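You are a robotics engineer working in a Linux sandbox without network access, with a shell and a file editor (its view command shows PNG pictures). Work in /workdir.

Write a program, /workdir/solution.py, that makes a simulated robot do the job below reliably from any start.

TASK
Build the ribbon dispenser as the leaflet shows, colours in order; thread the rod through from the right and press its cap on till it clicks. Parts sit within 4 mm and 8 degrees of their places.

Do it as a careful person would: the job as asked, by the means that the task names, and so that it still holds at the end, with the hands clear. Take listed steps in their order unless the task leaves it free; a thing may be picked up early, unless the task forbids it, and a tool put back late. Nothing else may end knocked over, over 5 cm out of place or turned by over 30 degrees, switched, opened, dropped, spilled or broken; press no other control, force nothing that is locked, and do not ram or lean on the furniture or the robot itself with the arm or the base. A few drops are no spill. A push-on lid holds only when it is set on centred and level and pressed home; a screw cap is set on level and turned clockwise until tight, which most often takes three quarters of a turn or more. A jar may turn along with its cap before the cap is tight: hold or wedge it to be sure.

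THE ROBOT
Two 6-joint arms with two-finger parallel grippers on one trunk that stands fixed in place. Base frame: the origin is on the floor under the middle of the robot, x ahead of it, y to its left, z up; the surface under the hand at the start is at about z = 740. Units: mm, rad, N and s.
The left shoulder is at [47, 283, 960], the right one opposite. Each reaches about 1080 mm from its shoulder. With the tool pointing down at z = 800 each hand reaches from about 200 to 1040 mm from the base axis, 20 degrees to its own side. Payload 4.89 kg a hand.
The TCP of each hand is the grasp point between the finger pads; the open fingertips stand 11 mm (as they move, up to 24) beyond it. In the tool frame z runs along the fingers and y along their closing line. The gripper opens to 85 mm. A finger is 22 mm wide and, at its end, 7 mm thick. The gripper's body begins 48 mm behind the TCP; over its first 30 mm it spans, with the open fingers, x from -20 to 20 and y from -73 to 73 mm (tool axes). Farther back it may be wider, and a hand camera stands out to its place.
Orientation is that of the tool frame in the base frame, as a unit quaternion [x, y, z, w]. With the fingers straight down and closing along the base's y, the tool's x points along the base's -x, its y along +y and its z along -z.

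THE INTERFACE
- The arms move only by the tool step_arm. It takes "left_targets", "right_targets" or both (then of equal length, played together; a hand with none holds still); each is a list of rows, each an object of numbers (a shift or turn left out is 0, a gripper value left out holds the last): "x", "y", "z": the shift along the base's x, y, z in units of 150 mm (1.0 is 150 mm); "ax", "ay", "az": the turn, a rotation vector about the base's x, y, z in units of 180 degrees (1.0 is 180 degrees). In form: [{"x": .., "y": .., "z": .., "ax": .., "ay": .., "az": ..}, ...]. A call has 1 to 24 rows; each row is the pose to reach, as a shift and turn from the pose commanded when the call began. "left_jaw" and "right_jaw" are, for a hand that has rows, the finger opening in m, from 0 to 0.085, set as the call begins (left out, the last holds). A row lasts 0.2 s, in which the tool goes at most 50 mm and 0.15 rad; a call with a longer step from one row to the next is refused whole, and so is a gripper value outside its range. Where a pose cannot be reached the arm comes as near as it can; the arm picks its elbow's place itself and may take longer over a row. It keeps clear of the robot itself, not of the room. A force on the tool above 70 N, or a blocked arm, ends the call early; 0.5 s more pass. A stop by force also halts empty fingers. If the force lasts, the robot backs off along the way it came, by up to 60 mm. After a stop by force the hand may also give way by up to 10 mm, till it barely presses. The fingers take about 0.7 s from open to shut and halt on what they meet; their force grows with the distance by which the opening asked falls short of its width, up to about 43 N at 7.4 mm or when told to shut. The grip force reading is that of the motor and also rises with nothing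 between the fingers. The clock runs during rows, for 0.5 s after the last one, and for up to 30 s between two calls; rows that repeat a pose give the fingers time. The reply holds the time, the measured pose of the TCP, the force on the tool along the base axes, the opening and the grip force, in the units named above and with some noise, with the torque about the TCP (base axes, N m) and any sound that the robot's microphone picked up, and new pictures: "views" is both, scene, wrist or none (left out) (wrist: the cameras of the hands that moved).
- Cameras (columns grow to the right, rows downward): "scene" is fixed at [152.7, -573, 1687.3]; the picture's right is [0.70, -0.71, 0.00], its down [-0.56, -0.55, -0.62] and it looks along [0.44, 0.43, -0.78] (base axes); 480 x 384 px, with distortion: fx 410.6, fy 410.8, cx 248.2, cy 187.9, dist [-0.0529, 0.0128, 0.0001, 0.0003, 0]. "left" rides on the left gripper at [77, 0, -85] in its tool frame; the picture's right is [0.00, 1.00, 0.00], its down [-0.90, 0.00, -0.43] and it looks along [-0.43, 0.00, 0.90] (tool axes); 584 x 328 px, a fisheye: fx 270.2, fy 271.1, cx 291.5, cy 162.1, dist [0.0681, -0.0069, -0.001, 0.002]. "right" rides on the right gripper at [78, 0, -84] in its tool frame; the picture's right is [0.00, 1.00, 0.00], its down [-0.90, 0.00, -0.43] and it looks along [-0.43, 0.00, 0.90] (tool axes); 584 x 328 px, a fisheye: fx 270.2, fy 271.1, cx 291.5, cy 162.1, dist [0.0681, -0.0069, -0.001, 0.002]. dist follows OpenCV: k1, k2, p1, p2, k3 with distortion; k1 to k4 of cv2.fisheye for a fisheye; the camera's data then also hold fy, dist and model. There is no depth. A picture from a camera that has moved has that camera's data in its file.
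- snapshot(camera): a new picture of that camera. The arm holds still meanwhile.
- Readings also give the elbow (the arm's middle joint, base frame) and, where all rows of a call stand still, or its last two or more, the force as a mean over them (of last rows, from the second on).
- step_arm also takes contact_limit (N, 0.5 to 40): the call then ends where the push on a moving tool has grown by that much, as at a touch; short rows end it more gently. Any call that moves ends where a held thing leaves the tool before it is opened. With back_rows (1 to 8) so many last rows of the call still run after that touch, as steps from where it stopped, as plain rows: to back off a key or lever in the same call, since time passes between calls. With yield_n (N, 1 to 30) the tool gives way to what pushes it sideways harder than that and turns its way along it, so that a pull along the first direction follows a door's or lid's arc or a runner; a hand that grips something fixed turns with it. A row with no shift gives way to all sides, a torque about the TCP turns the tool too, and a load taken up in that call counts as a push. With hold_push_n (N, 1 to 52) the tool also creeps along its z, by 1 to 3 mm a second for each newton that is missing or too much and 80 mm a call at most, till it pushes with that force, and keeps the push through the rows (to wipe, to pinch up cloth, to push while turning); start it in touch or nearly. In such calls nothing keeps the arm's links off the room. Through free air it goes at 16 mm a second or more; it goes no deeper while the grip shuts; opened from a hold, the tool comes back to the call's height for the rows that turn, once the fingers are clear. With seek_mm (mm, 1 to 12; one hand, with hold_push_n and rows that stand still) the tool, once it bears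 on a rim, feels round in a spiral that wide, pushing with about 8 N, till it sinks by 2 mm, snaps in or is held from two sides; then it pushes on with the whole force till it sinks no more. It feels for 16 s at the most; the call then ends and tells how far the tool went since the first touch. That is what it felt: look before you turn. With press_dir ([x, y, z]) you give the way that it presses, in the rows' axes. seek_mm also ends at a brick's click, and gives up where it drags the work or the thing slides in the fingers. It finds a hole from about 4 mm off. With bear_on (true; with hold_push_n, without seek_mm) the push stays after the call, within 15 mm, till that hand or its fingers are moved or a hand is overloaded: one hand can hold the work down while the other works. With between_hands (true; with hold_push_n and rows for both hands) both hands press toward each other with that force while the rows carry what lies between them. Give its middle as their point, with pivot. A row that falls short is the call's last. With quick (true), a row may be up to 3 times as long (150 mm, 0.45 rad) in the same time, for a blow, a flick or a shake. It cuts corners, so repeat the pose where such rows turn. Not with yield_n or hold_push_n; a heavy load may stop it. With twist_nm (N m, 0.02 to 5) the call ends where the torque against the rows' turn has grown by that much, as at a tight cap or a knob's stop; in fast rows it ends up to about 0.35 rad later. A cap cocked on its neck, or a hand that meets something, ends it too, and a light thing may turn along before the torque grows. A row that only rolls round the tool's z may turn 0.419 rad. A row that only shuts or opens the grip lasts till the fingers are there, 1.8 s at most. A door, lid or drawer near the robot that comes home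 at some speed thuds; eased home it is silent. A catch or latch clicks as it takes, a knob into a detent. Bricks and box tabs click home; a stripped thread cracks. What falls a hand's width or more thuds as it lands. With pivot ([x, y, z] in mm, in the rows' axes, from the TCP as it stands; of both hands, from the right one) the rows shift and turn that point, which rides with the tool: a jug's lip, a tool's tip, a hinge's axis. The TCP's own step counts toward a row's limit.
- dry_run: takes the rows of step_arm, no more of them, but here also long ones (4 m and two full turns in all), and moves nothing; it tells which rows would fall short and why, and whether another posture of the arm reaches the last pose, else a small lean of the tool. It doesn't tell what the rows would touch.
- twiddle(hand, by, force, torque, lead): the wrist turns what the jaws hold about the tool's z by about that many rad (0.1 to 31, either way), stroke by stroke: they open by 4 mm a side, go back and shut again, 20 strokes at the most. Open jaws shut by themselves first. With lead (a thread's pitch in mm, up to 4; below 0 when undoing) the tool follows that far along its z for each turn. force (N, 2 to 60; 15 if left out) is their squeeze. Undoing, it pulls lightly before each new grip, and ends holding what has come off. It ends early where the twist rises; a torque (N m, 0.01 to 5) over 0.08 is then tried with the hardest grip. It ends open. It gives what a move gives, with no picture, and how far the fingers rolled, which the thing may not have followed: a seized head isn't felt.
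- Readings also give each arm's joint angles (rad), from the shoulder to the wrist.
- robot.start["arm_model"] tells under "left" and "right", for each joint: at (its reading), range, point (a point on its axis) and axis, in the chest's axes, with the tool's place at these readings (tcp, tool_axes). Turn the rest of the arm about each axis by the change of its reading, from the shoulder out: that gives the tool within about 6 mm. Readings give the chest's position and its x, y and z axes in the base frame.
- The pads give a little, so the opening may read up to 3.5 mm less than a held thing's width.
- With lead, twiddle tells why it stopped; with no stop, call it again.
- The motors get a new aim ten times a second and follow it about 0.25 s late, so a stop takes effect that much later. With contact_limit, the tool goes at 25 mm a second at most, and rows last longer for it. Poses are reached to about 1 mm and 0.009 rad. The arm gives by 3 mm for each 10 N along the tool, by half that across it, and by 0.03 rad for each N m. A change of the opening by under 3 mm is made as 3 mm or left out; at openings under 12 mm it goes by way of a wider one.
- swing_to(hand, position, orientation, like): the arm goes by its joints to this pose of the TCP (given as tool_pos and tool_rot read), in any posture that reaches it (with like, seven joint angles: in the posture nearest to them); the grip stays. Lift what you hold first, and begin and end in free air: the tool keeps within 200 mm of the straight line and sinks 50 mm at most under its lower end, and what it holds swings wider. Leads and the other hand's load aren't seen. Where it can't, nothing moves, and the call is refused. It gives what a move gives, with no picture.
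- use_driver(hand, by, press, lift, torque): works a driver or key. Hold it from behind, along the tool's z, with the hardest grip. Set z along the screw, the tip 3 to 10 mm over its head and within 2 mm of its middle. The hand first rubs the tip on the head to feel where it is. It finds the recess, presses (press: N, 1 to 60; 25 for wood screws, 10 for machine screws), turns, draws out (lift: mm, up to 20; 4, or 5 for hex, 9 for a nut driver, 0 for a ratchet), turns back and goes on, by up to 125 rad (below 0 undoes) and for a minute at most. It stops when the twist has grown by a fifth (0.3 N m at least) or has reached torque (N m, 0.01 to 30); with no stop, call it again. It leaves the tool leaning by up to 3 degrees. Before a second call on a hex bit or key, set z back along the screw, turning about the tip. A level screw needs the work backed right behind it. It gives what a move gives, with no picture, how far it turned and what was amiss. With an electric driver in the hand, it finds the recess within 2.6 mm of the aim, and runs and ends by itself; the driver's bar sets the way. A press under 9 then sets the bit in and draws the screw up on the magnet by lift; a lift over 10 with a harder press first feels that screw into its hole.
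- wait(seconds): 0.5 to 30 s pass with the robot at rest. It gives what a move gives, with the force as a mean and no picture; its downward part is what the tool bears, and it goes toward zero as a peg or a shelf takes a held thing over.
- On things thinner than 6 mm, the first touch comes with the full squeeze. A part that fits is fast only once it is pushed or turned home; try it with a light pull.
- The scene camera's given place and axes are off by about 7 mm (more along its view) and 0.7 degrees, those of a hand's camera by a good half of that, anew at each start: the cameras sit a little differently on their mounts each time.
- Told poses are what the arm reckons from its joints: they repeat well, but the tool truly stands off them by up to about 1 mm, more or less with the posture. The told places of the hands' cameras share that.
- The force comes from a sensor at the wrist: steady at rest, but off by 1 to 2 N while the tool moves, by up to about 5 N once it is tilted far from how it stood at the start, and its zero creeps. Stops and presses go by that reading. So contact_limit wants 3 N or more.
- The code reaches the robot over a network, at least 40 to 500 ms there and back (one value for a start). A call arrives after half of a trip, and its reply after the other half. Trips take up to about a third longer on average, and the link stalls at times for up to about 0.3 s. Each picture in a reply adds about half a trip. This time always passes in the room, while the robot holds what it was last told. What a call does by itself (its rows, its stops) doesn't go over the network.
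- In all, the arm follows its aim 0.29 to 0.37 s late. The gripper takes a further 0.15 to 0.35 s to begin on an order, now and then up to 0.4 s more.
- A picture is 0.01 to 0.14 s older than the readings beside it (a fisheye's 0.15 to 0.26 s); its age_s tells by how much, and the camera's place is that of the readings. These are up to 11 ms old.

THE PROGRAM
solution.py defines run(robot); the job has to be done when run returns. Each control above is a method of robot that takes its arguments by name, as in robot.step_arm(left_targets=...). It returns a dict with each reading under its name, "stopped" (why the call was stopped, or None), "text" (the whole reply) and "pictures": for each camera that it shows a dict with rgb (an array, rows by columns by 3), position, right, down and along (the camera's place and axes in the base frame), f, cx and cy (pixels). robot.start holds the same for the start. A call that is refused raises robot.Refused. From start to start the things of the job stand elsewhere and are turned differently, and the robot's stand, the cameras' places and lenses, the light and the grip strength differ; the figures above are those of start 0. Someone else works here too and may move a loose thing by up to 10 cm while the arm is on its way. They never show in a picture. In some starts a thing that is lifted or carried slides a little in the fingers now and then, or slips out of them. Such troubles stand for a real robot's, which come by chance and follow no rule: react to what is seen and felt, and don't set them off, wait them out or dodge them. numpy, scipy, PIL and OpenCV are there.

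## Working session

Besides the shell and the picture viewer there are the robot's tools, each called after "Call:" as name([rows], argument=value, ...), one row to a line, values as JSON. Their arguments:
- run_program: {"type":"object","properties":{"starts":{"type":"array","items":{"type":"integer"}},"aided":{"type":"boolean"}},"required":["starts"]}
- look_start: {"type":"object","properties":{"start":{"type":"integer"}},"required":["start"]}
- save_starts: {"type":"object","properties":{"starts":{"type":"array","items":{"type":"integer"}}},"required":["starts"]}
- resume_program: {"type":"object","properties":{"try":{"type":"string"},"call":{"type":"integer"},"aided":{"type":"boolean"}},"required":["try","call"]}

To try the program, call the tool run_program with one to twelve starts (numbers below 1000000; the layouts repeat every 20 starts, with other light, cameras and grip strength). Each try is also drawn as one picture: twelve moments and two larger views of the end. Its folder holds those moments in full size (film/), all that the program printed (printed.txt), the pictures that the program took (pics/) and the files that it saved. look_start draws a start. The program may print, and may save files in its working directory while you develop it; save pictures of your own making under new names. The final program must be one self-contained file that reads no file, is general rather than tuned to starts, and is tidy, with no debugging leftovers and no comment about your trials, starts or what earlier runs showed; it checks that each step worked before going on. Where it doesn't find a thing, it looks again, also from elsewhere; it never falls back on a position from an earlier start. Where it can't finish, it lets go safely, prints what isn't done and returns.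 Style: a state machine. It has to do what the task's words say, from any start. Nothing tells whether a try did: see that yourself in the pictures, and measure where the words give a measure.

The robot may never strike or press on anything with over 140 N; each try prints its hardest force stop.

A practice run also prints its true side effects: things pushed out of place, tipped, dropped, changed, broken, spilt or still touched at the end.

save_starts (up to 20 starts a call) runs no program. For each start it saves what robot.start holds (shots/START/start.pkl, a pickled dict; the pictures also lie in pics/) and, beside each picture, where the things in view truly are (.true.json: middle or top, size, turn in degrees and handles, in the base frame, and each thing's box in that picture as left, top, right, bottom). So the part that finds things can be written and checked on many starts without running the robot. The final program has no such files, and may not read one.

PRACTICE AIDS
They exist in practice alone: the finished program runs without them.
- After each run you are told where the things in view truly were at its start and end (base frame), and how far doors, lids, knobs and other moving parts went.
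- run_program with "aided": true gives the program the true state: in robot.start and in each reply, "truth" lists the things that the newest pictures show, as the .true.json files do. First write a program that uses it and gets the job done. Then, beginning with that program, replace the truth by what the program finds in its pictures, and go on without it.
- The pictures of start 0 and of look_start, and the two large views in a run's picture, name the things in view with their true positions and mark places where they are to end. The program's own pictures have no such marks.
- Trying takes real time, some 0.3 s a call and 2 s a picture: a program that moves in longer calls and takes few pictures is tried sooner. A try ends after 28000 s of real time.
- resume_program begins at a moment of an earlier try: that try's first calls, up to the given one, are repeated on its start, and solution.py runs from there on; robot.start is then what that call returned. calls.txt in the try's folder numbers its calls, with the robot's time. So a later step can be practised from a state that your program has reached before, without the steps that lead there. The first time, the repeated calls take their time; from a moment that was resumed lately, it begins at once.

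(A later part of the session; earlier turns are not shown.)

```bash
cd /workdir && cat src/a_geometry.py src/b_shapes.py src/c_vision.py
```

```text
"""Builds the ribbon dispenser of the leaflet with two arms and their hand cameras.

Lengths are in mm, angles in degrees unless a name says otherwise, poses are 4 x 4 matrices.
"""
from copy import copy
from enum import Enum
from functools import lru_cache

import cv2
import numpy as np
from scipy import fft
from scipy.ndimage import gaussian_filter1d
from scipy.spatial.transform import Rotation

# ====================================================================== geometry

X, Y, Z = np.eye(3)
EYE = np.eye(4)


def pose(position=(0, 0, 0), rotation=np.eye(3)):
    result = np.eye(4)
    result[:3, :3], result[:3, 3] = rotation, position
    return result


def shift(x=0.0, y=0.0, z=0.0):
    return pose((x, y, z))


def turn(axis, degrees):
    return twist(np.r_[0, 0, 0, np.asarray(axis) * np.radians(degrees)])


def twist(step):
    """The pose of a shift and a rotation vector (rad)."""
    return pose(step[:3], Rotation.from_rotvec(step[3:]).as_matrix())


def untwist(frame):
    return np.r_[frame[:3, 3], Rotation.from_matrix(frame[:3, :3]).as_rotvec()]


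def flat(x, y, z, yaw):
    return shift(x, y, z) @ turn(Z, yaw)


def inverse(frame):
    return pose(-frame[:3, :3].T @ frame[:3, 3], frame[:3, :3].T)


def carry(frame, points):
    return np.asarray(points, float) @ frame[:3, :3].T + frame[:3, 3]


def unit(vectors):
    return vectors / (np.linalg.norm(vectors, axis=-1, keepdims=True) + 1e-12)


def angle_between(a, b):
    return np.degrees(np.arccos(np.clip(unit(a) @ unit(b), -1, 1)))


def yaw_of(frame):
    return np.degrees(np.arctan2(frame[1, 0], frame[0, 0]))


def wrap(degrees):
    return (degrees + 180) % 360 - 180


def apart(a, b):
    """Distance and angle between two poses."""
    step = untwist(inverse(a) @ b)
    return np.linalg.norm(step[:3]), np.degrees(np.linalg.norm(step[3:]))


def swing(a, b):
    """The smallest rotation that takes direction a to direction b."""
    return turn(unit(np.cross(a, b)), angle_between(a, b))


def ramp(values, low, high):
    return np.clip((values - low) / (high - low), 0, 1)


def rectangle(x0, x1, y0, y1):
    return np.array([[x0, y0], [x1, y0], [x1, y1], [x0, y1]], float)


def arc(radius, start=0.0, sweep=360.0, centre=(0, 0)):
    count = int(sweep / (9 if radius > 15 else 15))
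    angles = np.radians(start + np.linspace(0, sweep, count + 1))
    points = np.c_[np.cos(angles), np.sin(angles)] * radius + centre
    return points[:-1] if sweep == 360 else points


class Solid:
    """A convex solid between two outlines that lie at two heights of a frame."""

    def __init__(self, outline, low, high, frame=EYE, top=None):
        count = len(outline)
        lower = carry(frame, np.c_[outline, np.full(count, low)])
        upper = carry(frame, np.c_[outline if top is None else top, np.full(count, high)])
        self.corners = np.r_[lower, upper]
        self.middle = self.corners.mean(0)
        self.radius = np.linalg.norm(self.corners - self.middle, axis=1).max()
        sides = unit(np.cross(np.roll(lower, -1, 0) - lower, upper - lower))
        sides *= np.sign(((lower - self.middle) * sides).sum(1))[:, None]
        up = frame[:3, 2]
        self.normals = np.r_[sides, [-up, up]]
        self.offsets = (self.corners @ self.normals.T).max(0)
        self.edges = []
        for i in range(count):
            j = (i + 1) % count
            self.edges += [(lower[i], lower[j], sides[i], -up), (upper[i], upper[j], sides[i], up),
                           (lower[i], upper[i], sides[i], sides[i - 1])]
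        self.skin = np.concatenate([np.linspace(a, b, 2 + int(np.linalg.norm(b - a) / 30)) for a, b, _, _ in self.edges])

    def distance(self, points):
        """How far points lie outside, at least; negative inside."""
        heights = points @ self.normals.T - self.offsets
        aside, beyond = heights[:, :-2].max(1), heights[:, -2:].max(1)
        return np.where(np.minimum(aside, beyond) > 0, np.hypot(aside, beyond), np.maximum(aside, beyond))

    def hides(self, points, eye, margin):
        """Which points the solid, grown by a margin, hides from an eye."""
        height = points @ self.normals.T - self.offsets - margin
        rate = (eye - points) @ self.normals.T
        rate = np.where(abs(rate) < 1e-9, 1e-9, rate)
        crossing = -height / rate
        enter = np.where(rate < 0, crossing, 0).max(1)
        leave = np.where(rate > 0, crossing, 1).min(1)
        return np.maximum(enter, 0) < np.minimum(leave, 1)


def box(x0, x1, y0, y1, z0, z1):
    return Solid(rectangle(x0, x1, y0, y1), z0, z1)


def marking(outline, height, frame=EYE, facing=1):
    """The edges of a flat outline on a face: a slot, a hole or a label."""
    points, normal = carry(frame, np.c_[outline, np.full(len(outline), height)]), facing * frame[:3, 2]
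    return [(a, b, normal, normal) for a, b in zip(points, np.roll(points, -1, 0))]


class Shape:
    """Convex solids, with points strung along the edges that a picture can show."""

    def __init__(self, solids, markings=(), step=3.0, unseen=()):
        self.solids = list(solids) + list(unseen)
        rows = []
        edges = [(edge, False) for solid in solids for edge in solid.edges] + [(edge, True) for edge in markings]
        for (a, b, left, right), drawn in edges:
            count = max(1, int(round(np.linalg.norm(b - a) / step)))
            sharp = left @ right > 0.99 if drawn else left @ right < 0.6
            rows += [np.r_[a + (b - a) * (k + 0.5) / count, unit(b - a), left, right, sharp] for k in range(count)]
        rows = np.array(rows)
        self.points, self.tangents, self.left, self.right = np.split(rows[:, :12], 4, axis=1)
        self.sharp = rows[:, 12] > 0
        self.skin = np.concatenate([solid.corners for solid in self.solids] + [self.points[self.sharp]])
        self.middle = (self.skin.min(0) + self.skin.max(0)) / 2
        self.radius = np.linalg.norm(self.skin - self.middle, axis=1).max()

    def outline(self, eye):
        """Which edge points face an eye as a contour or as a crease."""
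        sight = unit(eye - self.points)
        left, right = (sight * self.left).sum(1), (sight * self.right).sum(1)
        contour = (left > 0) != (right > 0)
        crease = self.sharp & (np.minimum(left, right) > 0.15)
        return (contour | crease) & (abs((sight * self.tangents).sum(1)) < 0.97)

    def hides(self, points, eye, margin):
        hidden = np.zeros(len(points), bool)
        way = unit(eye - points)
        for solid in self.solids:
            near = np.linalg.norm(np.cross(solid.middle - points, way), axis=1) < solid.radius + 2 * abs(margin)
            near &= ~hidden
            if near.any():
                hidden[near] = solid.hides(points[near], eye, margin)
        return hidden

    def distance(self, points, limit=40.0):
        """The least distance of points from the shape, up to a limit."""
        for solid in self.solids:
            near = np.linalg.norm(points - solid.middle, axis=1) < solid.radius + limit
            if near.any():
                limit = min(limit, solid.distance(points[near]).min())
        return limit


def room_between(shape_a, pose_a, shape_b, pose_b, limit=40.0):
    """About how far apart two shapes are, up to a limit; negative where they overlap."""
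    b_in_a = inverse(pose_a) @ pose_b
    if np.linalg.norm(carry(b_in_a, shape_b.middle) - shape_a.middle) > shape_a.radius + shape_b.radius + limit:
        return limit
    limit = shape_a.distance(carry(b_in_a, shape_b.skin), limit)
    return shape_b.distance(carry(inverse(b_in_a), shape_a.skin), limit)


# ====================================================================== the things of the job

TABLE_Z = 740.0
BOARD_TOP = 14.0
BASE_TOP = 22.0
SLOT_DEPTH = 10.0
SLOT_Y = 8.0
HOLE_HEIGHT = 38.5
AXIS_HEIGHT = BASE_TOP - SLOT_DEPTH + HOLE_HEIGHT
END_X = 82.0
DIVIDER_XS = (-48.0, -16.0, 16.0, 48.0)
ROLL_XS = {"white": -64.0, "green": -32.0, "red": 0.0, "yellow": 32.0, "purple": 64.0}
PEG_X, PEG_Y = 88.0, -42.0
ROD_SHAFT, ROD_HEAD = 186.0, 16.0
ALONG_X = pose(rotation=np.array([Y, Z, X]).T)

# Where the parts wait, in the frames of their boards.
END_PLATE_STANDS = ((-19.5, 5.0), (-80.5, 5.0))
DIVIDER_STANDS = ((80.7, 85.0), (26.9, 85.0), (-26.9, 85.0), (-80.7, 85.0))
ROD_STAND = (0.0, -102.0)


def plate_shape(thickness, width, height, bore):
    """Origin in the middle of the foot, x across the faces, z up."""
    outline = np.r_[[[width / 2, 0]], arc(width / 2, 0, 180, (0, height - width / 2)), [[-width / 2, 0]]]
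    hole = arc(bore / 2, centre=(0, HOLE_HEIGHT))
    holes = [edge for side in (-1, 1) for edge in marking(hole, side * thickness / 2, ALONG_X, side)]
    return Shape([Solid(outline, -thickness / 2, thickness / 2, ALONG_X)], holes, 2.5)


def base_shape():
    """Origin under the middle, x toward the rod's head, the pegs at -y."""
    mouths = [(x, 2.6, 20.8) for x in DIVIDER_XS] + [(x, 4.6, 25.8) for x in (-END_X, END_X)]
    lines = [edge for x, half_x, half_y in mouths
             for edge in marking(rectangle(x - half_x, x + half_x, SLOT_Y - half_y, SLOT_Y + half_y), BASE_TOP)]
    pegs = [Solid(arc(2.5, centre=(x, PEG_Y))[::2], BASE_TOP, BASE_TOP + 14) for x in (-PEG_X, PEG_X)]
    wedges = [Solid(np.array([[11, 0], [23.5, 0], [23.5, 7]]) * [side, 1] + [SLOT_Y, BASE_TOP], x - 12, x + 12, ALONG_X)
              for x in ROLL_XS.values() for side in (-1, 1)]
    return Shape([box(-105, 105, -55, 55, 0, BASE_TOP)] + pegs, lines, unseen=wedges)


def roll_shape():
    """Origin in the middle, z along the bore."""
    rings = [edge for side in (-1, 1) for radius in (21.0, 5.5)
             for edge in marking(arc(radius), side * 12.5, facing=side)]
    return Shape([Solid(arc(28.0), -12.5, 12.5)], rings, 2.5)


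def rod_shape():
    """Origin where the shaft leaves the head, x toward the head."""
    taper = Solid(arc(1.0), -ROD_SHAFT, 8 - ROD_SHAFT, ALONG_X, top=arc(4.0))
    shaft = Solid(arc(4.0), 8 - ROD_SHAFT, 0, ALONG_X)
    return Shape([taper, shaft, Solid(arc(11.0), 0, ROD_HEAD, ALONG_X)], step=2.5)


def cap_shape():
    """Origin in the middle, open toward -z."""
    return Shape([Solid(arc(11.0), -10, 8), Solid(arc(11.0), 8, 10, top=arc(9.0))], step=2.0)


def guide_shape():
    """Origin under the middle, x along the bar, z along the teeth."""
    teeth = [box(x - 1.6, x + 1.6, -4, 4, 12, 26) for x in (-80, -48, -16, 16, 48, 80)]
    holes = [edge for x in (-PEG_X, PEG_X) for edge in marking(arc(3.0, centre=(x, 0))[::2], 12)]
    return Shape([box(-98, 98, -8, 8, 0, 12)] + teeth, holes, 2.5)


BOARD = Shape([box(-115, 115, -130, 130, 0, BOARD_TOP)], step=4.0)
CRADLES = Shape([box(x - 5, x + 5, -113, -91, BOARD_TOP, 30) for x in (-56, 56)])
LEAFLET = Shape([Solid(np.array([[0, 0], [195, 0], [135, 268]]), -212, 212, ALONG_X)], step=12.0)
BASE = base_shape()
END_PLATE = plate_shape(8.0, 50.0, 63.5, 9.5)
DIVIDER = plate_shape(4.0, 40.0, 58.5, 12.0)
ROLL = roll_shape()
ROD = rod_shape()
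CAP = cap_shape()
GUIDE = guide_shape()


class Thing:
    """A thing of the job: its shape, and its pose on the table or in the tool frame of the hand that holds it."""

    def __init__(self, name, shape, place, seat=None):
        self.name, self.shape, self.place = name, shape, place
        self.seat = seat  # the pose it is to have in the frame of the dispenser's base
        self.parent = None  # the hand that holds it, or the thing that it rides on

    @property
    def pose(self):
        return self.place if self.parent is None else self.parent.pose @ self.place

    @property
    def middle(self):
        return carry(self.pose, self.shape.middle)

    def put(self, where, parent=None):
        self.parent = parent
        self.place = where if parent is None else inverse(parent.pose) @ where

    def attach(self, parent):
        self.put(self.pose, parent)


# ====================================================================== the gripper

DOWN = turn(Y, 180)
CAMERA_IN_TOOL = pose((76.7, 0, -84.1), np.array([[0, 1, 0], [-0.903, 0, -0.43], [-0.43, 0, 0.903]]).T)


def finger_reach(gap):
    """How far the fingertips stand beyond the tool point at an opening."""
    return np.sqrt(57.5 ** 2 - (gap / 2 - 5.5) ** 2) - 33.7


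def fingertip_shape(tip=9.5, inner=42.4, outer=50.3):
    """The contour that the open fingers' ends show to their own camera."""
    lines = []
    for side in (-1, 1):
        path = np.array([[9, outer, tip - 6], [9, outer, tip - 1], [9, outer - 1, tip], [9, inner + 1, tip],
                         [7, inner, tip], [-7, inner, tip]]) * [1, side, 1]
        lines += [(a, b, -Z, -Z) for a, b in zip(path[::2], path[1::2])]
    return Shape([], lines, 1.0)


FINGERTIPS = fingertip_shape()


@lru_cache(maxsize=None)
def gripper_shape(gap, with_camera=True):
    tip, half = finger_reach(gap), gap / 2
    solids = [box(-20, 20, -42, 42, -100, -48), Solid(arc(38.0)[::2], -200, -97), box(-56, -37, -22, 22, -122, -79)]
    for side in (-1, 1):
        finger = np.array([[half, tip], [half + 7, tip], [half + 14, tip - 38], [half, tip - 38]])
        links = np.array([[half + 3, tip - 36], [half + 24, tip - 36], [half + 36, tip - 50], [40, -85], [6, -60]])
        links = cv2.convexHull(links.astype(np.float32))[:, 0]
        solids += [Solid(finger * [side, 1], -11, 11, ALONG_X), Solid(links * [side, 1], -19, 19, ALONG_X)]
    if with_camera:
        solids.append(Solid(rectangle(-15, 15, -16, 16), -28, 0, CAMERA_IN_TOOL))
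    return Shape(solids, step=5.0)


# ====================================================================== pictures

class Camera:
    """A hand's camera: how it truly sits on its mount, and the hue that the table has in it."""

    def __init__(self):
        self.mount = EYE
        self.table_hue = None


class View:
    """One fisheye picture, with the poses of its camera and of the tool that carries it."""

    def __init__(self, picture, camera, gap):
        self.camera, self.gap = camera, gap
        self.slack = EYE  # how far the arm stood off its told pose, as far as a fit has shown it
        self.blockers = []  # what stood in the way only while this picture was taken
        axes = Rotation.from_matrix(np.c_[picture["right"], picture["down"], picture["along"]]).as_matrix()
        self.told = pose(picture["position"], axes)
        self.tool = self.told @ inverse(CAMERA_IN_TOOL)
        self.focal = np.array([picture["f"], picture["fy"]])
        self.centre = np.array([picture["cx"], picture["cy"]])
        self.lens = np.r_[np.array(picture["dist"])[::-1], 1.0]
        self.rgb = np.asarray(picture["rgb"], np.float32)
        self.size = np.array(self.rgb.shape[1::-1])
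        self.free = self.free_pixels()
        self.tones = self.tones_against_table()

    @property
    def pose(self):
        return self.told @ self.camera.mount @ self.slack

    def pixels(self, local):
        """Where points given in the camera's frame appear."""
        radius = np.hypot(local[..., 0], local[..., 1]) + 1e-12
        angle = np.arctan2(radius, local[..., 2])
        return local[..., :2] * (angle * np.polyval(self.lens, angle ** 2) / radius)[..., None] * self.focal + self.centre

    def project(self, points):
        return self.pixels(carry(inverse(self.pose), points))

    def sample(self, image, pixels, how=cv2.INTER_LINEAR):
        pixels = pixels.astype(np.float32)
        return cv2.remap(image, pixels[..., 0], pixels[..., 1], how)

    def shows(self, pixels):
        return self.sample(self.free, pixels.reshape(-1, 1, 2)).reshape(pixels.shape[:-1]) > 0.99

    def free_pixels(self):
        """The part of the picture that neither the lens's rim nor the fingers cover."""
        columns, rows = np.meshgrid(np.arange(self.size[0]), np.arange(self.size[1]))
        free = (np.hypot(columns - self.centre[0], rows - self.centre[1]) < 1.08 * self.focal[0]).astype(np.uint8)
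        to_camera = inverse(self.pose) @ self.tool
        for solid in gripper_shape(round(self.gap), False).solids[3:]:
            hull = cv2.convexHull(self.pixels(carry(to_camera, solid.corners)).astype(np.int32))
            cv2.fillConvexPoly(free, hull, 0)
        margin = 5 if self.camera.mount is not EYE else 21
        free = cv2.erode(free, np.ones((margin, margin), np.uint8))
        free[:3], free[-3:], free[:, :3], free[:, -3:] = 0, 0, 0, 0
        return free.astype(np.float32)

    def tones_against_table(self):
        """Log brightness, log red/green and log green/blue, all zero for the table's wood."""
        red, green, blue = np.moveaxis(np.log(cv2.GaussianBlur(self.rgb, (0, 0), 0.7) + 8), -1, 0)
        tones = np.dstack([(red + green + blue) / 3, red - green, green - blue])
        clipped = self.rgb[..., 0] >= 248
        if self.camera.table_hue is None:
            values = tones[(self.free > 0) & ~clipped & (self.rgb[..., 0] > 110)]
            warm = values[values[:, 2] > np.percentile(values[:, 2], 88) - 0.1]
            self.camera.table_hue = np.median(warm[:, 1:], axis=0)
        tones[..., 1:] -= self.camera.table_hue
        burnt = clipped & (tones[..., 2] > -0.16)
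        tones[burnt, 1:] = np.maximum(tones[burnt, 1:], 0)
        values = tones[self.free > 0]
        table = values[np.linalg.norm(values[:, 1:], axis=1) < 0.06]
        tones[..., 0] -= np.median(table[:, 0]) if len(table) > 2000 else np.percentile(values[:, 0], 75)
        return tones


# ====================================================================== fitting shapes to edges

MOUNT_SPREAD = np.r_[3.0, 3.0, 6.0, np.radians([0.4, 0.4, 0.4])]
ARM_SPREAD = np.r_[0.5, 0.5, 0.5, np.radians([0.08, 0.08, 0.08])]


class Edges:
    """The edge points of a thing that one view should show, and the picture's steps across them."""

    STRIDE = 0.5

    def __init__(self, view, shape, where, blockers, width, masked=True):
        self.view = view
        eye = view.pose[:3, 3]
        local_eye = carry(inverse(where), eye)
        chosen = np.flatnonzero(shape.outline(local_eye))
        chosen = chosen[~shape.hides(shape.points[chosen], local_eye, -0.3)]
        points = carry(where, shape.points[chosen])
        seen = view.shows(view.project(points)) if masked and len(points) else np.ones(len(points), bool)
        for other, other_pose in blockers + view.blockers * masked:
            back = inverse(other_pose)
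            seen[seen] = ~other.hides(carry(back, points[seen]), carry(back, eye), 0.8)
        self.points, tangents = shape.points[chosen[seen]], shape.tangents[chosen[seen]]
        self.count = len(self.points)
        if self.count:
            self.pixels = view.project(carry(where, self.points))
            along = unit(view.project(carry(where, self.points + 0.3 * tangents)) - self.pixels)
            self.normals = along[:, ::-1] * [1, -1]
            self.offsets = np.arange(-2 * width - 6, 2 * width + 7) * self.STRIDE
            self.steps = self.steps_across(along, masked)

    def steps_across(self, along, masked):
        """The size of the colour step at each offset, with hue counting more than brightness."""
        lines = self.pixels[:, None] + self.offsets[:, None] * self.normals[:, None]
        colour = np.mean([self.view.sample(self.view.rgb, lines + k * along[:, None], cv2.INTER_CUBIC)
                          for k in (-1.4, 0, 1.4)], axis=0)
        slope = gaussian_filter1d(colour, 1.6, axis=1, order=1) / self.STRIDE
        level = gaussian_filter1d(colour, 8.0, axis=1) + 25
        change = slope / level
        brightness = change.mean(2)
        hue = np.linalg.norm(change - brightness[..., None], axis=2)
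        return np.hypot(brightness, 2.0 * hue) * (self.view.sample(self.view.free, lines) if masked else 1)

    def motion(self, where):
        """Pixels across the edges per shift and turn of the thing (its frame), and per those of the camera."""
        to_camera = inverse(self.view.pose) @ where
        local = carry(to_camera, self.points)
        gradient = np.stack([((self.view.pixels(local + 0.05 * axis) - self.pixels) * self.normals).sum(1) / 0.05
                             for axis in np.eye(3)], axis=1)
        own = gradient @ to_camera[:3, :3]
        return np.c_[own, np.cross(self.points, own)], -np.c_[gradient, np.cross(local, gradient)]

    def ridges(self):
        """The steps that are stronger than their neighbours, rated from 0 to 1."""
        steps = self.steps
        peaks = np.zeros_like(steps)
        peaks[:, 1:-1] = (steps[:, 1:-1] > steps[:, :-2]) & (steps[:, 1:-1] >= steps[:, 2:])
        return peaks * steps ** 2 / (steps ** 2 + 0.035 ** 2)

    def nearest(self, width):
        """For each point the offset of the step that most likely is its edge, and that step's rating."""
        ridges = self.ridges() * (abs(self.offsets) <= width)
        best = (ridges * np.exp(-0.5 * (self.offsets / (0.7 * width)) ** 2)).argmax(1).clip(1, len(self.offsets) - 2)
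        rows = np.arange(self.count)
        before, at, after = (self.steps[rows, best + k] for k in (-1, 0, 1))
        fraction = np.clip(0.5 * (before - after) / (before - 2 * at + after - 1e-9), -1, 1)
        return self.offsets[best] + self.STRIDE * fraction, ridges[rows, best]


def spread(shifts, turns, frame=EYE):
    """A matrix whose columns are the one-sigma shifts and turns of a thing, along the axes of a frame in it."""
    axes, origin = frame[:3, :3], frame[:3, 3]
    columns = [np.r_[axis, 0, 0, 0] * size for axis, size in zip(axes.T, shifts)]
    columns += [np.r_[np.cross(origin, axis), axis] * np.radians(size) for axis, size in zip(axes.T, turns)]
    return np.array([column for column in columns if column.any()]).T


class Fit:
    """The pose at which a shape's edges best lie on those of some pictures."""

    def __init__(self, views, shape, guess, freedom, blockers=(), play=1.0):
        self.views, self.shape, self.blockers = [copy(view) for view in views], shape, list(blockers)
        self.pose, self.freedom = guess, freedom
        self.moved = np.zeros(freedom.shape[1])
        self.play = ARM_SPREAD * play * (len(views) > 1)
        self.slacks = {view: np.zeros(6) for view in self.views}
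        self.score, self.count = 0.0, 0

    def edges(self, width):
        found = [Edges(view, self.shape, self.pose, self.blockers, width) for view in self.views]
        return [edges for edges in found if edges.count]

    def step(self, amounts):
        self.pose = self.pose @ twist(self.freedom @ amounts)
        self.moved += amounts

    def search(self, reach=1.0):
        """Random search, from blurred steps to sharp ones, over the poses that the freedom allows."""
        found = self.edges(24)
        if not found:
            return self
        rates = np.concatenate([edges.motion(self.pose)[0] for edges in found]) @ self.freedom / Edges.STRIDE
        ridges = np.concatenate([edges.ridges() for edges in found]).astype(np.float32)
        every = max(1, len(rates) // 300)
        rates, ridges = rates[::every], ridges[::every]
        rows, length = np.arange(len(rates)), ridges.shape[1]
        random = np.random.default_rng(0)
        scale = np.sqrt((rates ** 2).mean(0)) + 1e-6
        trials = random.normal(size=(3000, len(scale))) * reach
        for blur in (5.0, 3.5, 2.5, 1.8, 1.4):
            soft = np.max([np.roll(ridges, k, 1) * np.exp(-0.5 * (k / blur) ** 2) for k in range(-10, 11)], axis=0)
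            soft = soft - 0.7 * soft.mean(1, keepdims=True)
            soft[:, [0, -1]] = 0
            at = np.rint(trials @ rates.T + length // 2).astype(int).clip(0, length - 1)
            merit = soft[rows, at].mean(1) - 0.004 * ((trials + self.moved) ** 2).sum(1)
            best = trials[np.argsort(-merit)[:40]]
            jitter = random.normal(size=(1200, len(scale))) * np.minimum(0.5 * blur / scale, 0.5 * reach)
            trials = np.r_[best, np.tile(best, (30, 1)) + jitter]
        self.step(best[0])
        return self

    def refine(self, widths=(4, 3, 2, 2), camera=None, fingers=False):
        """Robust least squares on the nearest steps; with a camera, its mount is solved for too."""
        for width in widths:
            found = self.edges(width)
            if not found:
                self.score, self.count = 0.0, 0
                return self
            own = len(self.moved)
            known = np.r_[self.moved, untwist(camera.mount) / MOUNT_SPREAD if camera else np.zeros(6),
                          np.ravel([self.slacks[edges.view] for edges in found])]
            blocks = []
            for index, edges in enumerate(found):
                of_thing, of_camera = edges.motion(self.pose)
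                rates = np.zeros((edges.count, len(known)))
                rates[:, :own] = of_thing @ self.freedom
                rates[:, own:own + 6] = of_camera * MOUNT_SPREAD * bool(camera)
                rates[:, own + 6 * index + 6:own + 6 * index + 12] = of_camera * self.play
                blocks.append((rates, *edges.nearest(width)))
                if fingers:
                    tips = Edges(edges.view, FINGERTIPS, edges.view.tool, [], width, masked=False)
                    rates = np.zeros((tips.count, len(known)))
                    rates[:, own:own + 6] = tips.motion(edges.view.tool)[1] * MOUNT_SPREAD
                    blocks.append((rates, *tips.nearest(width)))
            rates, offsets, ratings = (np.concatenate(part) for part in zip(*blocks))
            amounts = np.zeros(len(known))
            for softness in np.linspace(width / 2, width / 5, 6):
                weights = 2.0 * ratings / (1 + ((offsets - rates @ amounts) / softness) ** 2)
                stiffness = rates.T @ (rates * weights[:, None]) + np.eye(len(known))
                amounts = np.linalg.solve(stiffness, rates.T @ (weights * offsets) - known)
            self.step(amounts[:own])
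            if camera:
                camera.mount = camera.mount @ twist(amounts[own:own + 6] * MOUNT_SPREAD)
            else:
                for edges, more in zip(found, amounts[own + 6:].reshape(-1, 6)):
                    self.slacks[edges.view] += more
                    edges.view.slack = edges.view.slack @ twist(more * self.play)
            self.score = float(np.mean(ratings * np.exp(-0.5 * ((offsets - rates @ amounts) / 0.8) ** 2)))
            self.count = len(offsets)
        return self

    def solve(self):
        return self.search().search().search(0.4).refine()
```

```bash
cd /workdir && cat src/d_search.py src/e_hand.py
```

```text
# ====================================================================== finding things by colour, seen from above

NEUTRAL = (-0.16, -0.28)


def hue_distance(tones, hue):
    return np.hypot(tones[..., 1] - hue[0], tones[..., 2] - hue[1])


def neutral(tones):
    return ramp(hue_distance(tones, NEUTRAL), 0.19, 0.11)


def gray(tones):
    return neutral(tones) * ramp(tones[..., 0], -0.9, -0.6)


def white(tones):
    return neutral(tones) * ramp(tones[..., 0], -0.08, 0.17)


def wood(tones):
    return ramp(hue_distance(tones, (0.01, 0.02)), 0.17, 0.10) * ramp(tones[..., 0], -0.9, -0.6)


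def beech(tones):
    return ramp(0.08 * tones[..., 1] + 0.12 * tones[..., 2], 0.005, 0.016) * ramp(hue_distance(tones, (0.08, 0.12)), 0.4, 0.25)


def dark(tones):
    return ramp(tones[..., 0], -0.1, -0.7)


def groove(tones):
    shade = np.ascontiguousarray(tones[..., 0] - 0.5 * tones[..., 2])
    return ramp(cv2.morphologyEx(shade, cv2.MORPH_BLACKHAT, np.ones((7, 7), np.uint8)), 0.05, 0.3)


def black(tones):
    return ramp(tones[..., 0], -0.7, -1.1) * ramp(hue_distance(tones, (-0.13, -0.22)), 0.25, 0.15)


def walnut(tones):
    return ramp(tones[..., 1] - 0.5 * tones[..., 2], 0.0, 0.08) * ramp(tones[..., 0], -0.15, -0.45) \
        * ramp(tones[..., 1], 0.6, 0.45)


def cherry(tones):
    return ramp(tones[..., 1], 0.25, 0.45) * ramp(tones[..., 2], 0.0, -0.12)


RIBBONS = {
    "white": lambda tones: neutral(tones) * ramp(tones[..., 0], -0.45, -0.15),
    "green": lambda tones: ramp(tones[..., 1], -0.28, -0.42) * ramp(tones[..., 0], -0.3, -0.6),
    "red": lambda tones: ramp(tones[..., 1], 0.35, 0.55),
    "yellow": lambda tones: ramp(tones[..., 2], 0.3, 0.55) * ramp(tones[..., 1], 0.35, 0.2),
    "purple": lambda tones: ramp(tones[..., 2], -0.45, -0.65),
}


def patch(half_x, half_y, x=0.0, y=0.0):
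    return lambda u, v: (abs(u - x) <= half_x) & (abs(v - y) <= half_y)


def ring(inner, outer):
    return lambda u, v: (np.hypot(u, v) >= inner) & (np.hypot(u, v) <= outer)


def less(area, hole):
    return lambda u, v: area(u, v) & ~hole(u, v)


def slots(u, v):
    return np.any([patch(3.5, 21, x, SLOT_Y)(u, v) for x in (-END_X, END_X) + DIVIDER_XS], axis=0)


class Stencil:
    """How a thing looks from above: areas with the tones that they should, or should not, have."""

    def __init__(self, radius, cell, heights, parts):
        self.radius, self.cell, self.heights, self.parts = radius, cell, heights, parts


BOARD_STENCIL = Stencil(195, 5, [14], [(1, gray, less(patch(115, 130), patch(85, 100))),
                                       (-1, gray, less(patch(135, 150), patch(118, 133)))])
LEAFLET_STENCIL = Stencil(250, 5, [4], [(1, wood, patch(205, 10, y=-14)), (-1, wood, patch(205, 12, y=14)),
                                        (1, neutral, patch(205, 7, y=9)),
                                        (-0.3, neutral, less(patch(240, 8, y=8), patch(215, 30)))])
BASE_STENCIL = Stencil(140, 2.5, [BASE_TOP], [(0.5, beech, less(patch(104, 54), patch(88, 34))),
                                              (-0.5, beech, less(patch(119, 69), patch(107, 57))),
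                                              (1, groove, slots), (-1, groove, less(patch(100, 21, y=SLOT_Y), slots))])
GUIDE_STENCIL = Stencil(120, 2.5, [12, 26], [(1, walnut, patch(97, 7)),
                                             (-0.7, dark, less(patch(112, 26), patch(104, 17)))])
CAP_STENCILS = [Stencil(30, 2, [top + 17], [(1, cherry, ring(0, 9)), (-1, cherry, ring(22, 29))]) for top in (0, BOARD_TOP)]
HEAD_STENCIL = Stencil(32, 2, [14, 30], [(1, black, ring(0, 8)), (-1, black, ring(22, 31))])
ROLL_STENCILS = {colour: Stencil(46, 2, [25, 32, 39], [(0.6, tone, ring(22.5, 26.5)), (0.6, white, ring(8, 17)),
                                                        (-0.3, white, ring(0, 4)), (-0.5, white, ring(37, 45))])
                 for colour, tone in RIBBONS.items()}


class Overhead:
    """Pictures laid onto a level plane, leaving out what known things cover."""

    def __init__(self, views, area, height, cell, covers=()):
        self.xs, self.ys = np.arange(area[0], area[1], cell), np.arange(area[2], area[3], cell)
        self.x, self.y = np.meshgrid(self.xs, self.ys)
        points = np.dstack([self.x, self.y, np.full(self.x.shape, TABLE_Z + height)])
        self.tones, self.weights = [], []
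        for view in views:
            free = view.free.copy()
            for shape, where in covers:
                for solid in shape.solids:
                    local = carry(inverse(view.pose) @ where, solid.skin)
                    local = local[local[:, 2] > 0.2 * np.linalg.norm(local, axis=1)]
                    if len(local) > 2:
                        cv2.fillConvexPoly(free, cv2.convexHull(view.pixels(local).astype(np.int32)), 0)
            pixels = view.project(points)
            steepness = unit(view.pose[:3, 3] - points)[..., 2]
            self.tones.append(view.sample(view.tones, pixels))
            self.weights.append(view.sample(free, pixels) * np.clip(steepness, 0, 1) ** 4)
        self.total = np.sum(self.weights, axis=0)
        self.seen = (self.total > 0.02).astype(np.float32)

    def layer(self, tone):
        summed = sum(tone(tones) * weights for tones, weights in zip(self.tones, self.weights))
        return (self.seen * summed / np.maximum(self.total, 1e-6)).astype(np.float32)


def find(views, stencil, area, yaws=(0,), covers=()):
    """The best place for a stencil in an area (x0, x1, y0, y1): its score, and a pose at the height that fits."""
    rim = stencil.radius
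    reach = np.arange(-(rim // stencil.cell), rim // stencil.cell + 1) * stencil.cell
    x, y = np.meshgrid(reach, reach)
    best = (-np.inf, None)
    for height in stencil.heights:
        plan = Overhead(views, np.add(area, [-rim, rim, -rim, rim]), height, stencil.cell, covers)
        inside = (plan.x >= area[0]) & (plan.x <= area[1]) & (plan.y >= area[2]) & (plan.y <= area[3])
        size = [fft.next_fast_len(length, real=True) for length in plan.x.shape]
        layers = {tone: fft.rfft2(plan.layer(tone), size) for _, tone, _ in stencil.parts}
        for yaw in yaws:
            cos, sin = np.cos(np.radians(yaw)), np.sin(np.radians(yaw))
            spectrum = 0
            for weight, tone, region in stencil.parts:
                kernel = region(x * cos + y * sin, y * cos - x * sin).astype(np.float32)
                spectrum = spectrum + layers[tone] * fft.rfft2(kernel * (weight / kernel.sum()), size).conj()
            score = np.roll(fft.irfft2(spectrum, size), len(reach) // 2, (0, 1))[:len(plan.ys), :len(plan.xs)]
            score[~inside] = -9
            at = np.unravel_index(score.argmax(), score.shape)
            if score[at] > best[0]:
                best = (float(score[at]), flat(plan.x[at], plan.y[at], TABLE_Z + height, yaw))
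    return best


def front_edge(views, covers):
    """The table's near edge, as the slope and offset of x over y."""
    plan = Overhead(views, (300, 720, -450, 350), 0, 4, covers)
    change = np.cumsum((3 * plan.layer(wood) - 1) * plan.seen, axis=1)
    edge = plan.xs[change.argmin(1)]
    slope = np.median((edge[100:] - edge[:100]) / (plan.ys[100:] - plan.ys[:100]))
    return slope, np.median(edge - slope * plan.ys)


# ====================================================================== one arm

class Setback(Exception):
    """A step did not work. The state machine decides how to go on."""


def lean(degrees):
    """Fingers down, tilted so that the camera rises (above zero) or sinks (below zero)."""
    return turn(Y, degrees) @ DOWN


def straight(start, goal, step, step_degrees=7.5):
    """Poses along the straight way from start to goal, without the start."""
    way = goal[:3, 3] - start[:3, 3]
    spin = Rotation.from_matrix(goal[:3, :3] @ start[:3, :3].T).as_rotvec()
    count = int(np.ceil(max(np.linalg.norm(way) / step, np.degrees(np.linalg.norm(spin)) / step_degrees, 1)))
    return [pose(start[:3, 3] + way * k / count, Rotation.from_rotvec(spin * k / count).as_matrix() @ start[:3, :3])
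            for k in range(1, count + 1)]


class Hand:
    """One arm with its gripper and camera."""

    UPPER_ARM, FOREARM, SIDE_STEP, WRIST_STEP, TOOL_LENGTH = 425.0, 392.0, 127.0, 100.0, 242.0
    ROLL_RANGE, GIRTH = 175.0, 53.0

    def __init__(self, robot, side):
        self.robot, self.side = robot, side
        self.sign = 1 if side == "left" else -1
        self.shoulder = np.add(robot.start["chest position"], robot.start["arm_model"][side]["point"][0])
        self.home = shift(500, self.sign * 480, TABLE_Z + 300) @ DOWN
        self.camera = Camera()
        self.partner = self.load = None
        self.read(robot.start)
        self.aim, self.doubt = self.pose, 1.0  # the pose that the arm was last told, and the variance of that guess

    def read(self, reply):
        self.pose = pose(reply[self.side + "_tool_pos"], Rotation.from_quat(reply[self.side + "_tool_rot"]).as_matrix())
        self.gap = reply[self.side + "_finger_gap"]
        self.force = np.array(reply[self.side + "_contact_force"])
        self.reply = reply

    @property
    def gripper(self):
        return gripper_shape(round(self.gap)), self.pose

    @property
    def parked(self):
        return apart(self.aim, self.home)[0] < 10

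    # ---- kinematics

    def wrist(self, position, direction):
        """The wrist's centre, the normal of the arm's plane and the middle wrist axis, for a tool point and axis."""
        centre = position - self.TOOL_LENGTH * direction
        out = centre - self.shoulder
        side = np.clip(self.sign * self.SIDE_STEP / np.hypot(out[0], out[1]), -1, 1)
        azimuth = np.arctan2(out[1], out[0]) + np.arcsin(side)
        normal = np.array([-np.sin(azimuth), np.cos(azimuth), 0])
        return centre, normal, unit(np.cross(direction, normal))

    def roll(self, tool):
        """The angle of the last joint."""
        axis = self.wrist(tool[:3, 3], tool[:3, 2])[2]
        return np.degrees(np.arctan2(np.cross(axis, tool[:3, 0]) @ tool[:3, 2], -axis @ tool[:3, 0]))

    def posture(self, tool):
        """How well a pose is within reach (above zero: reached), and the middles of balls round wrist and forearm."""
        centre, normal, axis = self.wrist(tool[:3, 3], tool[:3, 2])
        joint = centre - self.WRIST_STEP * axis + self.sign * self.SIDE_STEP * normal
        out = joint - self.shoulder
        span = np.linalg.norm(out)
        along = min((span ** 2 + self.UPPER_ARM ** 2 - self.FOREARM ** 2) / (2 * span), self.UPPER_ARM)
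        elbow = self.shoulder + along * unit(out) + np.sqrt(self.UPPER_ARM ** 2 - along ** 2) * unit(np.cross(out, normal))
        fold = angle_between(tool[:3, 2], joint - elbow)
        ease = min(self.UPPER_ARM + self.FOREARM - 8 - span, span - 260, 3 * (self.ROLL_RANGE - 6 - abs(self.roll(tool))),
                   3 * (75 - abs(90 - angle_between(tool[:3, 2], normal))), 3 * (140 - fold))
        housings = ((centre, tool[:3, 2]), (centre - self.WRIST_STEP * axis, axis), (joint, normal))
        balls = [middle + offset * way for middle, way in housings for offset in (-30, 30)]
        balls += [joint + (elbow - joint) * share for share in np.arange(0.1, 1, 0.15)]
        return ease, np.array(balls)

    def sweep(self, start, goal, step=42.0):
        """Like a straight way, but the last joint turns evenly, so that it never has to pass its stops."""
        rolls = self.roll(start), self.roll(goal)
        tilt = untwist(swing(start[:3, 2], goal[:3, 2]))
        count = max(len(straight(start, goal, step)), int(abs(rolls[1] - rolls[0]) / 9))
        while True:
            poses = []
            for share in np.arange(1, count + 1) / count:
                position = start[:3, 3] + share * (goal[:3, 3] - start[:3, 3])
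                direction = twist(tilt * share)[:3, :3] @ start[:3, 2]
                spin = turn(-direction, rolls[0] + share * (rolls[1] - rolls[0]))[:3, :3]
                x_axis = spin @ -self.wrist(position, direction)[2]
                poses.append(pose(position, np.c_[x_axis, np.cross(direction, x_axis), direction]))
            if max(apart(a, b)[1] for a, b in zip([start] + poses, poses)) < 8.2 or count > 150:
                return poses
            count += 1 + count // 6

    # ---- moving

    def send(self, poses, jaw=None, **options):
        """One call of the arm. Returns why it was stopped, or None."""
        rows = []
        for target in poses:
            way = (target[:3, 3] - self.aim[:3, 3]) / 150
            spin = Rotation.from_matrix(target[:3, :3] @ self.aim[:3, :3].T).as_rotvec() / np.pi
            rows.append(dict(zip(("x", "y", "z", "ax", "ay", "az"), map(float, np.r_[way, spin]))))
        options[self.side + "_targets"] = rows
        if jaw is not None:
            options[self.side + "_jaw"] = jaw / 1000
        moved = apart(self.aim, poses[-1])[0] > 4
        self.read(self.robot.step_arm(**options))
        self.partner.read(self.reply)
        if self.reply["stopped"] and apart(self.partner.aim, self.partner.pose)[0] > 1:
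            self.partner.aim, self.partner.doubt = self.partner.pose, 4.0
        distance, angle = apart(self.pose, poses[-1])
        if self.reply["stopped"] or "hold_push_n" in options or distance > 15 or angle > 6:
            self.aim, self.doubt = self.pose, 4.0
        else:
            self.aim = poses[-1]
            if moved and "contact_limit" not in options:
                gain = self.doubt / (self.doubt + 0.2)
                self.aim = self.aim @ twist(gain * untwist(inverse(self.aim) @ self.pose))
                self.doubt = (1 - gain) * self.doubt + 0.01
        return self.reply["stopped"]

    def follow(self, poses, jaw=None, **options):
        for first in range(0, len(poses), 20):
            if self.send(poses[first:first + 20], jaw, **options):
                return self.reply["stopped"]
            jaw = None
        return None

    def go(self, poses, jaw=None):
        """A move through free air."""
        stopped = self.follow(poses, jaw)
        if stopped or apart(self.pose, poses[-1])[0] > 8:
            raise Setback(f"the {self.side} arm did not get through ({stopped or 'fell short'})")

    def slide(self, goal, step=20.0, jaw=None):
        self.go(straight(self.aim, goal, step), jaw)

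    def rise(self, height, step=15.0):
        self.slide(shift(z=height) @ self.aim, step)

    def feel(self, goal, limit, step=2.0):
        """A straight move that ends at a touch. Returns by how much it stayed short of the goal."""
        way = unit(goal[:3, 3] - self.aim[:3, 3])
        self.follow(straight(self.aim, goal, step), contact_limit=limit)
        return (goal[:3, 3] - self.pose[:3, 3]) @ way

    def seek(self, way):
        """Presses the load on the rim that it has met, and feels round for the opening."""
        self.send([self.aim] * 3, hold_push_n=9, seek_mm=3, press_dir=[float(share) for share in way])

    def wiggle(self):
        """A dying sway that leaves a held part in the middle of its play."""
        centre = self.aim
        sways = [centre @ flat(0.5 * size, size, 0, 0) for size in (1.6, -1.3, 1.0, -0.7)]
        sways += [centre @ turn(Z, size) for size in (2.2, -1.8, 1.4, -1.0, 0.6, 0)]
        self.send([sway for sway in sways for _ in range(2)])

    def grip(self, opening):
        self.send([self.aim] * 6, opening)

    def look(self):
        self.send([self.aim] * 2, views="wrist")
        pictures = self.reply["pictures"] or self.robot.snapshot(camera=self.side)["pictures"]
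        return View(pictures[self.side], self.camera, self.gap)
```

```bash
cd /workdir && cat src/f_bench.py src/g_parts.py
```

```text
# ====================================================================== the workbench: what is where, and how to get there

class Bench:
    """Both hands and all known things, with collision checks and ways between poses."""

    def __init__(self, robot):
        self.left, self.right = Hand(robot, "left"), Hand(robot, "right")
        self.left.partner, self.right.partner = self.right, self.left
        self.things = []

    def add(self, thing):
        self.things.append(thing)
        return thing

    def shapes(self, without=()):
        return [(thing.shape, thing.pose) for thing in self.things if thing not in without]

    def room(self, hand, tool, gap=None, without=(), limit=30.0):
        """The least clearance of an arm, its gripper and its load at a pose, up to a limit."""
        gripper = gripper_shape(round(hand.gap if gap is None else gap))
        movers = [(gripper, tool)]
        if hand.load and hand.load not in without:
            movers.append((hand.load.shape, tool @ hand.load.place))
        other, girth, obstacles = hand.partner, Hand.GIRTH, self.shapes([hand.load, *without])
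        balls = hand.posture(tool)[1]
        limit = min(limit, balls[:, 2].min() - girth - TABLE_Z)
        if other not in without:
            other_balls = other.posture(other.pose)[1]
            limit = min(limit, np.linalg.norm(balls[:, None] - other_balls, axis=2).min() - 2 * girth - 15)
            limit = gripper.distance(carry(inverse(tool), other_balls), limit + girth) - girth
            obstacles.append(other.gripper)
        for shape, where in movers:
            limit = min(limit, carry(where, shape.skin)[:, 2].min() - TABLE_Z)
        for shape, where in obstacles:
            limit = shape.distance(carry(inverse(where), balls), limit + girth) - girth
            for mover, mover_pose in movers:
                limit = room_between(mover, mover_pose, shape, where, limit)
        return limit

    def route(self, hand, goal, gap, margin):
        """The lowest way to a pose that keeps a margin, except near ends that are themselves tighter."""
        ends = [(end[:3, 3], self.room(hand, end, gap, limit=margin)) for end in (hand.aim, goal)]
        if ends[1][1] < 2:
            return None

        def clear(tool):
            wanted = min(room + 0.2 * np.linalg.norm(tool[:3, 3] - end) for end, room in ends)
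            return self.room(hand, tool, gap, limit=margin) >= min(margin, wanted) - 1

        for stops in self.detours(hand, goal):
            poses = [way for a, b in zip([hand.aim] + stops, stops) for way in hand.sweep(a, b)]
            if all(hand.posture(way)[0] > -5 for way in poses) \
                    and all(clear(way) for a, b in zip([hand.aim] + poses, poses) for way in straight(a, b, 22)):
                return poses
        return None

    def make_way(self, hand, poses, gap=None, margin=15):
        """Parks the other hand if it is free and too near to any of these poses."""
        other = hand.partner
        if not other.load and not other.parked and any(self.room(hand, tool, gap, self.things) < margin for tool in poses):
            self.park(other)

    def travel(self, hand, goal, jaw=None):
        """Takes a hand to a pose. The other hand makes way if it has to and can."""
        gap, other = max(hand.gap, jaw or 0), hand.partner
        if goal is not hand.home:
            self.make_way(hand, [goal], gap, 20)
        poses = self.route(hand, goal, gap, 14)
        if poses is None and not other.load and not other.parked and goal is not hand.home:
            self.park(other)
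            poses = self.route(hand, goal, gap, 14)
        poses = poses or self.route(hand, goal, gap, 7)
        if poses is None:
            raise Setback(f"no clear way for the {hand.side} hand")
        hand.go(poses, jaw)

    @staticmethod
    def detours(hand, goal):
        yield [goal]
        start = hand.aim
        for height in TABLE_Z + np.array([100, 130, 170, 220, 290, 370]):
            up, over = (shift(z=max(0, height - end[2, 3])) @ end for end in (start, goal))
            yield [up, over, goal]
            middle = (up[:3, 3] + over[:3, 3]) / 2
            for x in (middle[0] - 60, 560):
                via = hand.sweep(up, over)
                via = via[len(via) // 2]
                yield [up, shift(x=x - via[0, 3]) @ via, over, goal]

    def park(self, hand):
        if not hand.parked:
            self.travel(hand, hand.home)

    # ---- looking

    def look(self, hand):
        view = hand.look()
        view.blockers = [hand.partner.gripper]
        return view

    def viewpoint(self, hand, point, distance, yaw, tilt):
        """The tool pose from which a point appears in the part of the picture that the fingers leave free."""
        rotation = turn(Z, yaw) @ lean(tilt)
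        camera = rotation @ CAMERA_IN_TOOL
        return shift(*(point - carry(camera @ turn(X, 13), distance * Z))) @ rotation

    def look_at(self, hand, point, yaw=0.0, tilt=0.0, distance=220.0):
        """A picture of a point, from the feasible pose that is nearest to the wanted one."""
        choices = [(abs(dyaw) + 1.5 * abs(dtilt) + 0.6 * more, yaw + dyaw, tilt + dtilt, distance + more)
                   for dyaw in (0, -20, 20, -45, 45) for dtilt in (0, -15, 15, -30) for more in (0, 50, 110, 200)]
        for _, *choice in sorted(choices):
            tool = self.viewpoint(hand, point, choice[2], *choice[:2])
            if hand.posture(tool)[0] > 10 and self.room(hand, tool, 85 if hand.load is None else None) >= 20:
                self.travel(hand, tool, 85 if hand.load is None else None)
                return self.look(hand)
        raise Setback(f"no place for the {hand.side} camera")


# ====================================================================== the parts: how each is found, held and put in

def on_table(where):
    return shift(z=TABLE_Z - where[2, 3]) @ where


def around(point, reach):
    return point[0] - reach, point[0] + reach, point[1] - reach, point[1] + reach


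class Part(Thing):
    """A thing that a hand takes up. Subclasses tell its looks, its grasps and its way into the dispenser."""

    width = 0.0  # between the pads
    opening = 0.0  # of the fingers on the way to it
    good_fit = 0.45  # the least score of its edges in pictures
    hover = 55.0  # how far above the grasp the last picture is taken
    way_out = Z  # from its seat, in the frame of the base
    depth = SLOT_DEPTH  # how far from its seat it first can touch
    show = 70.0  # how far from its seat both cameras measure it
    watch_yaw, watch_tilt = 90.0, -30.0  # from where the other hand looks on
    near = spread((3, 3, 3), (2, 2, 2))  # how far off a good estimate can be

    def __init__(self, name, shape, place, hand, seat=None):
        super().__init__(name, shape, place, seat)
        self.hand = hand
        self.done = False
        self.setbacks = 0

    @property
    def nose(self):
        """The point of it that goes in first."""
        return self.shape.middle

    @property
    def mouth(self):
        """Where on the base it goes in."""
        return carry(self.seat, self.nose)

    def slip_freedom(self):
        """How it can move between the pads."""
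        return spread((2.5, 0.7, 2.5), (0.2, 4, 0.2), inverse(self.place) @ shift(z=10))


class Base(Part):
    width, opening = 47.0, 64.0
    near = spread((3, 3, 0), (0, 0, 1.5))

    def grasps(self):
        for yaw in (0, 180):
            yield EYE, shift(0, SLOT_Y, BASE_TOP + 1.2 + finger_reach(self.width)) @ turn(Z, yaw) @ DOWN, 0

    def guesses(self, views, area, covers):
        score, where = find(views, BASE_STENCIL, area, range(0, 360, 3), covers)
        freedom = spread((4, 8, 0), (0, 0, 2))
        flipped = where @ shift(y=2 * SLOT_Y) @ turn(Z, 180)
        return [(on_table(where), freedom), (on_table(flipped), freedom)] if score > 0.35 else []


class Plate(Part):
    opening = 26.0
    near = spread((1.5, 0.3, 0), (0, 0, 0))

    def __init__(self, name, shape, place, hand, seat):
        super().__init__(name, shape, place, hand, seat)
        self.width = 2 * shape.skin[:, 0].max()

    def grasps(self):
        for yaw in (0, 180):
            yield turn(Z, yaw), shift(z=33 + finger_reach(self.width)) @ turn(Z, 90) @ DOWN, 0

    def guesses(self, views, area, covers):
        return [(self.pose, self.near)]


class Roll(Part):
    width, opening, depth = 56.0, 74.0, 54.0
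    watch_yaw, watch_tilt = -10.0, -25.0
    near = spread((3, 3, 2), (3, 3, 0))

    def __init__(self, colour, place, hand):
        seat = shift(ROLL_XS[colour], SLOT_Y, AXIS_HEIGHT) @ pose(rotation=np.array([Z, -Y, X]).T)
        super().__init__(colour + " roll", ROLL, place, hand, seat)
        self.colour = colour

    def grasps(self):
        for tilt, cost in ((55, 0), (45, 5), (-45, 9)):
            grasp = shift(z=1.5) @ turn(Z, 180 * (tilt < 0)) @ lean(tilt) @ shift(z=3.5 - finger_reach(self.width))
            for yaw in range(0, 360, 15):
                yield turn(Z, yaw), grasp, cost

    def slip_freedom(self):
        return np.c_[spread((3, 0.7, 3), (0, 0, 0), inverse(self.place)), spread((0, 0, 0), (0.7, 5, 0))]

    def guesses(self, views, area, covers):
        score, where = find(views, ROLL_STENCILS[self.colour], area, covers=covers)
        return [(where @ shift(z=-12.5), spread((4, 4, 5), (10, 10, 0)))] if score > 0.6 else []


class Rod(Part):
    width, opening, good_fit = 22.0, 40.0, 0.3
    way_out, depth, show = X, ROD_SHAFT, ROD_SHAFT + 14
    watch_yaw, watch_tilt = -10.0, -20.0
    nose, mouth = np.array([30 - ROD_SHAFT, 0, 0]), np.array([END_X - 20, SLOT_Y, AXIS_HEIGHT])
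    near = spread((3, 2, 0.7), (0, 0.4, 1.2), shift(x=-90))

    def grasps(self):
        yield EYE, shift(x=12.5) @ turn(Z, 180) @ lean(-35) @ shift(z=4.5 - finger_reach(self.width)), 0

    def slip_freedom(self):
        return spread((2, 0.3, 2), (0, 2.5, 0.8), shift(x=8))

    def guesses(self, views, area, covers):
        return [(self.pose, spread((6, 3, 0.7), (0, 0.4, 2.5), shift(x=-90)))]


class Cap(Part):
    width, opening = 22.0, 42.0
    way_out, depth, show = -X, 14.0, 30.0
    near = spread((3, 3, 0.3), (0, 0, 0))

    def grasps(self):
        grasp = shift(z=-1.5) @ lean(-35) @ shift(z=-finger_reach(self.width))
        for yaw in range(0, 360, 15):
            yield turn(Z, yaw), grasp, 0

    def slip_freedom(self):
        return np.c_[spread((2, 0.3, 2), (0, 0, 0), inverse(self.place)), spread((0, 0, 0), (0.5, 4, 0))]

    def guesses(self, views, area, covers):
        found = [find(views, stencil, area, covers=covers) for stencil in CAP_STENCILS]
        return [(where @ shift(z=-7), spread((4, 4, 0.5), (0, 0, 0))) for score, where in found if score > 0.3]


class Guide(Part):
    width, opening, depth, show = 35.2, 50.0, 14.0, 30.0
    near = spread((3, 3, 2), (2, 1, 1.5), shift(z=8))

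    def grasps(self):
        for yaw in (0, 180):
            for tilt in (0, -20, -35, -50):
                tip = shift(z=13.5 + 11 * np.sin(np.radians(-tilt)))
                grasp = tip @ turn(Z, 90) @ lean(tilt) @ shift(z=-finger_reach(self.width))
                yield turn(Z, yaw), grasp, -0.4 * tilt

    def guesses(self, views, area, covers):
        score, where = find(views, GUIDE_STENCIL, area, range(0, 180, 3), covers)
        freedom = spread((5, 5, 5), (3, 6, 2), shift(z=8))
        return [(where @ shift(z=-6) @ turn(X, roll) @ shift(z=-6), freedom) for roll in (0, 90, -90)] if score > 0.35 else []
```

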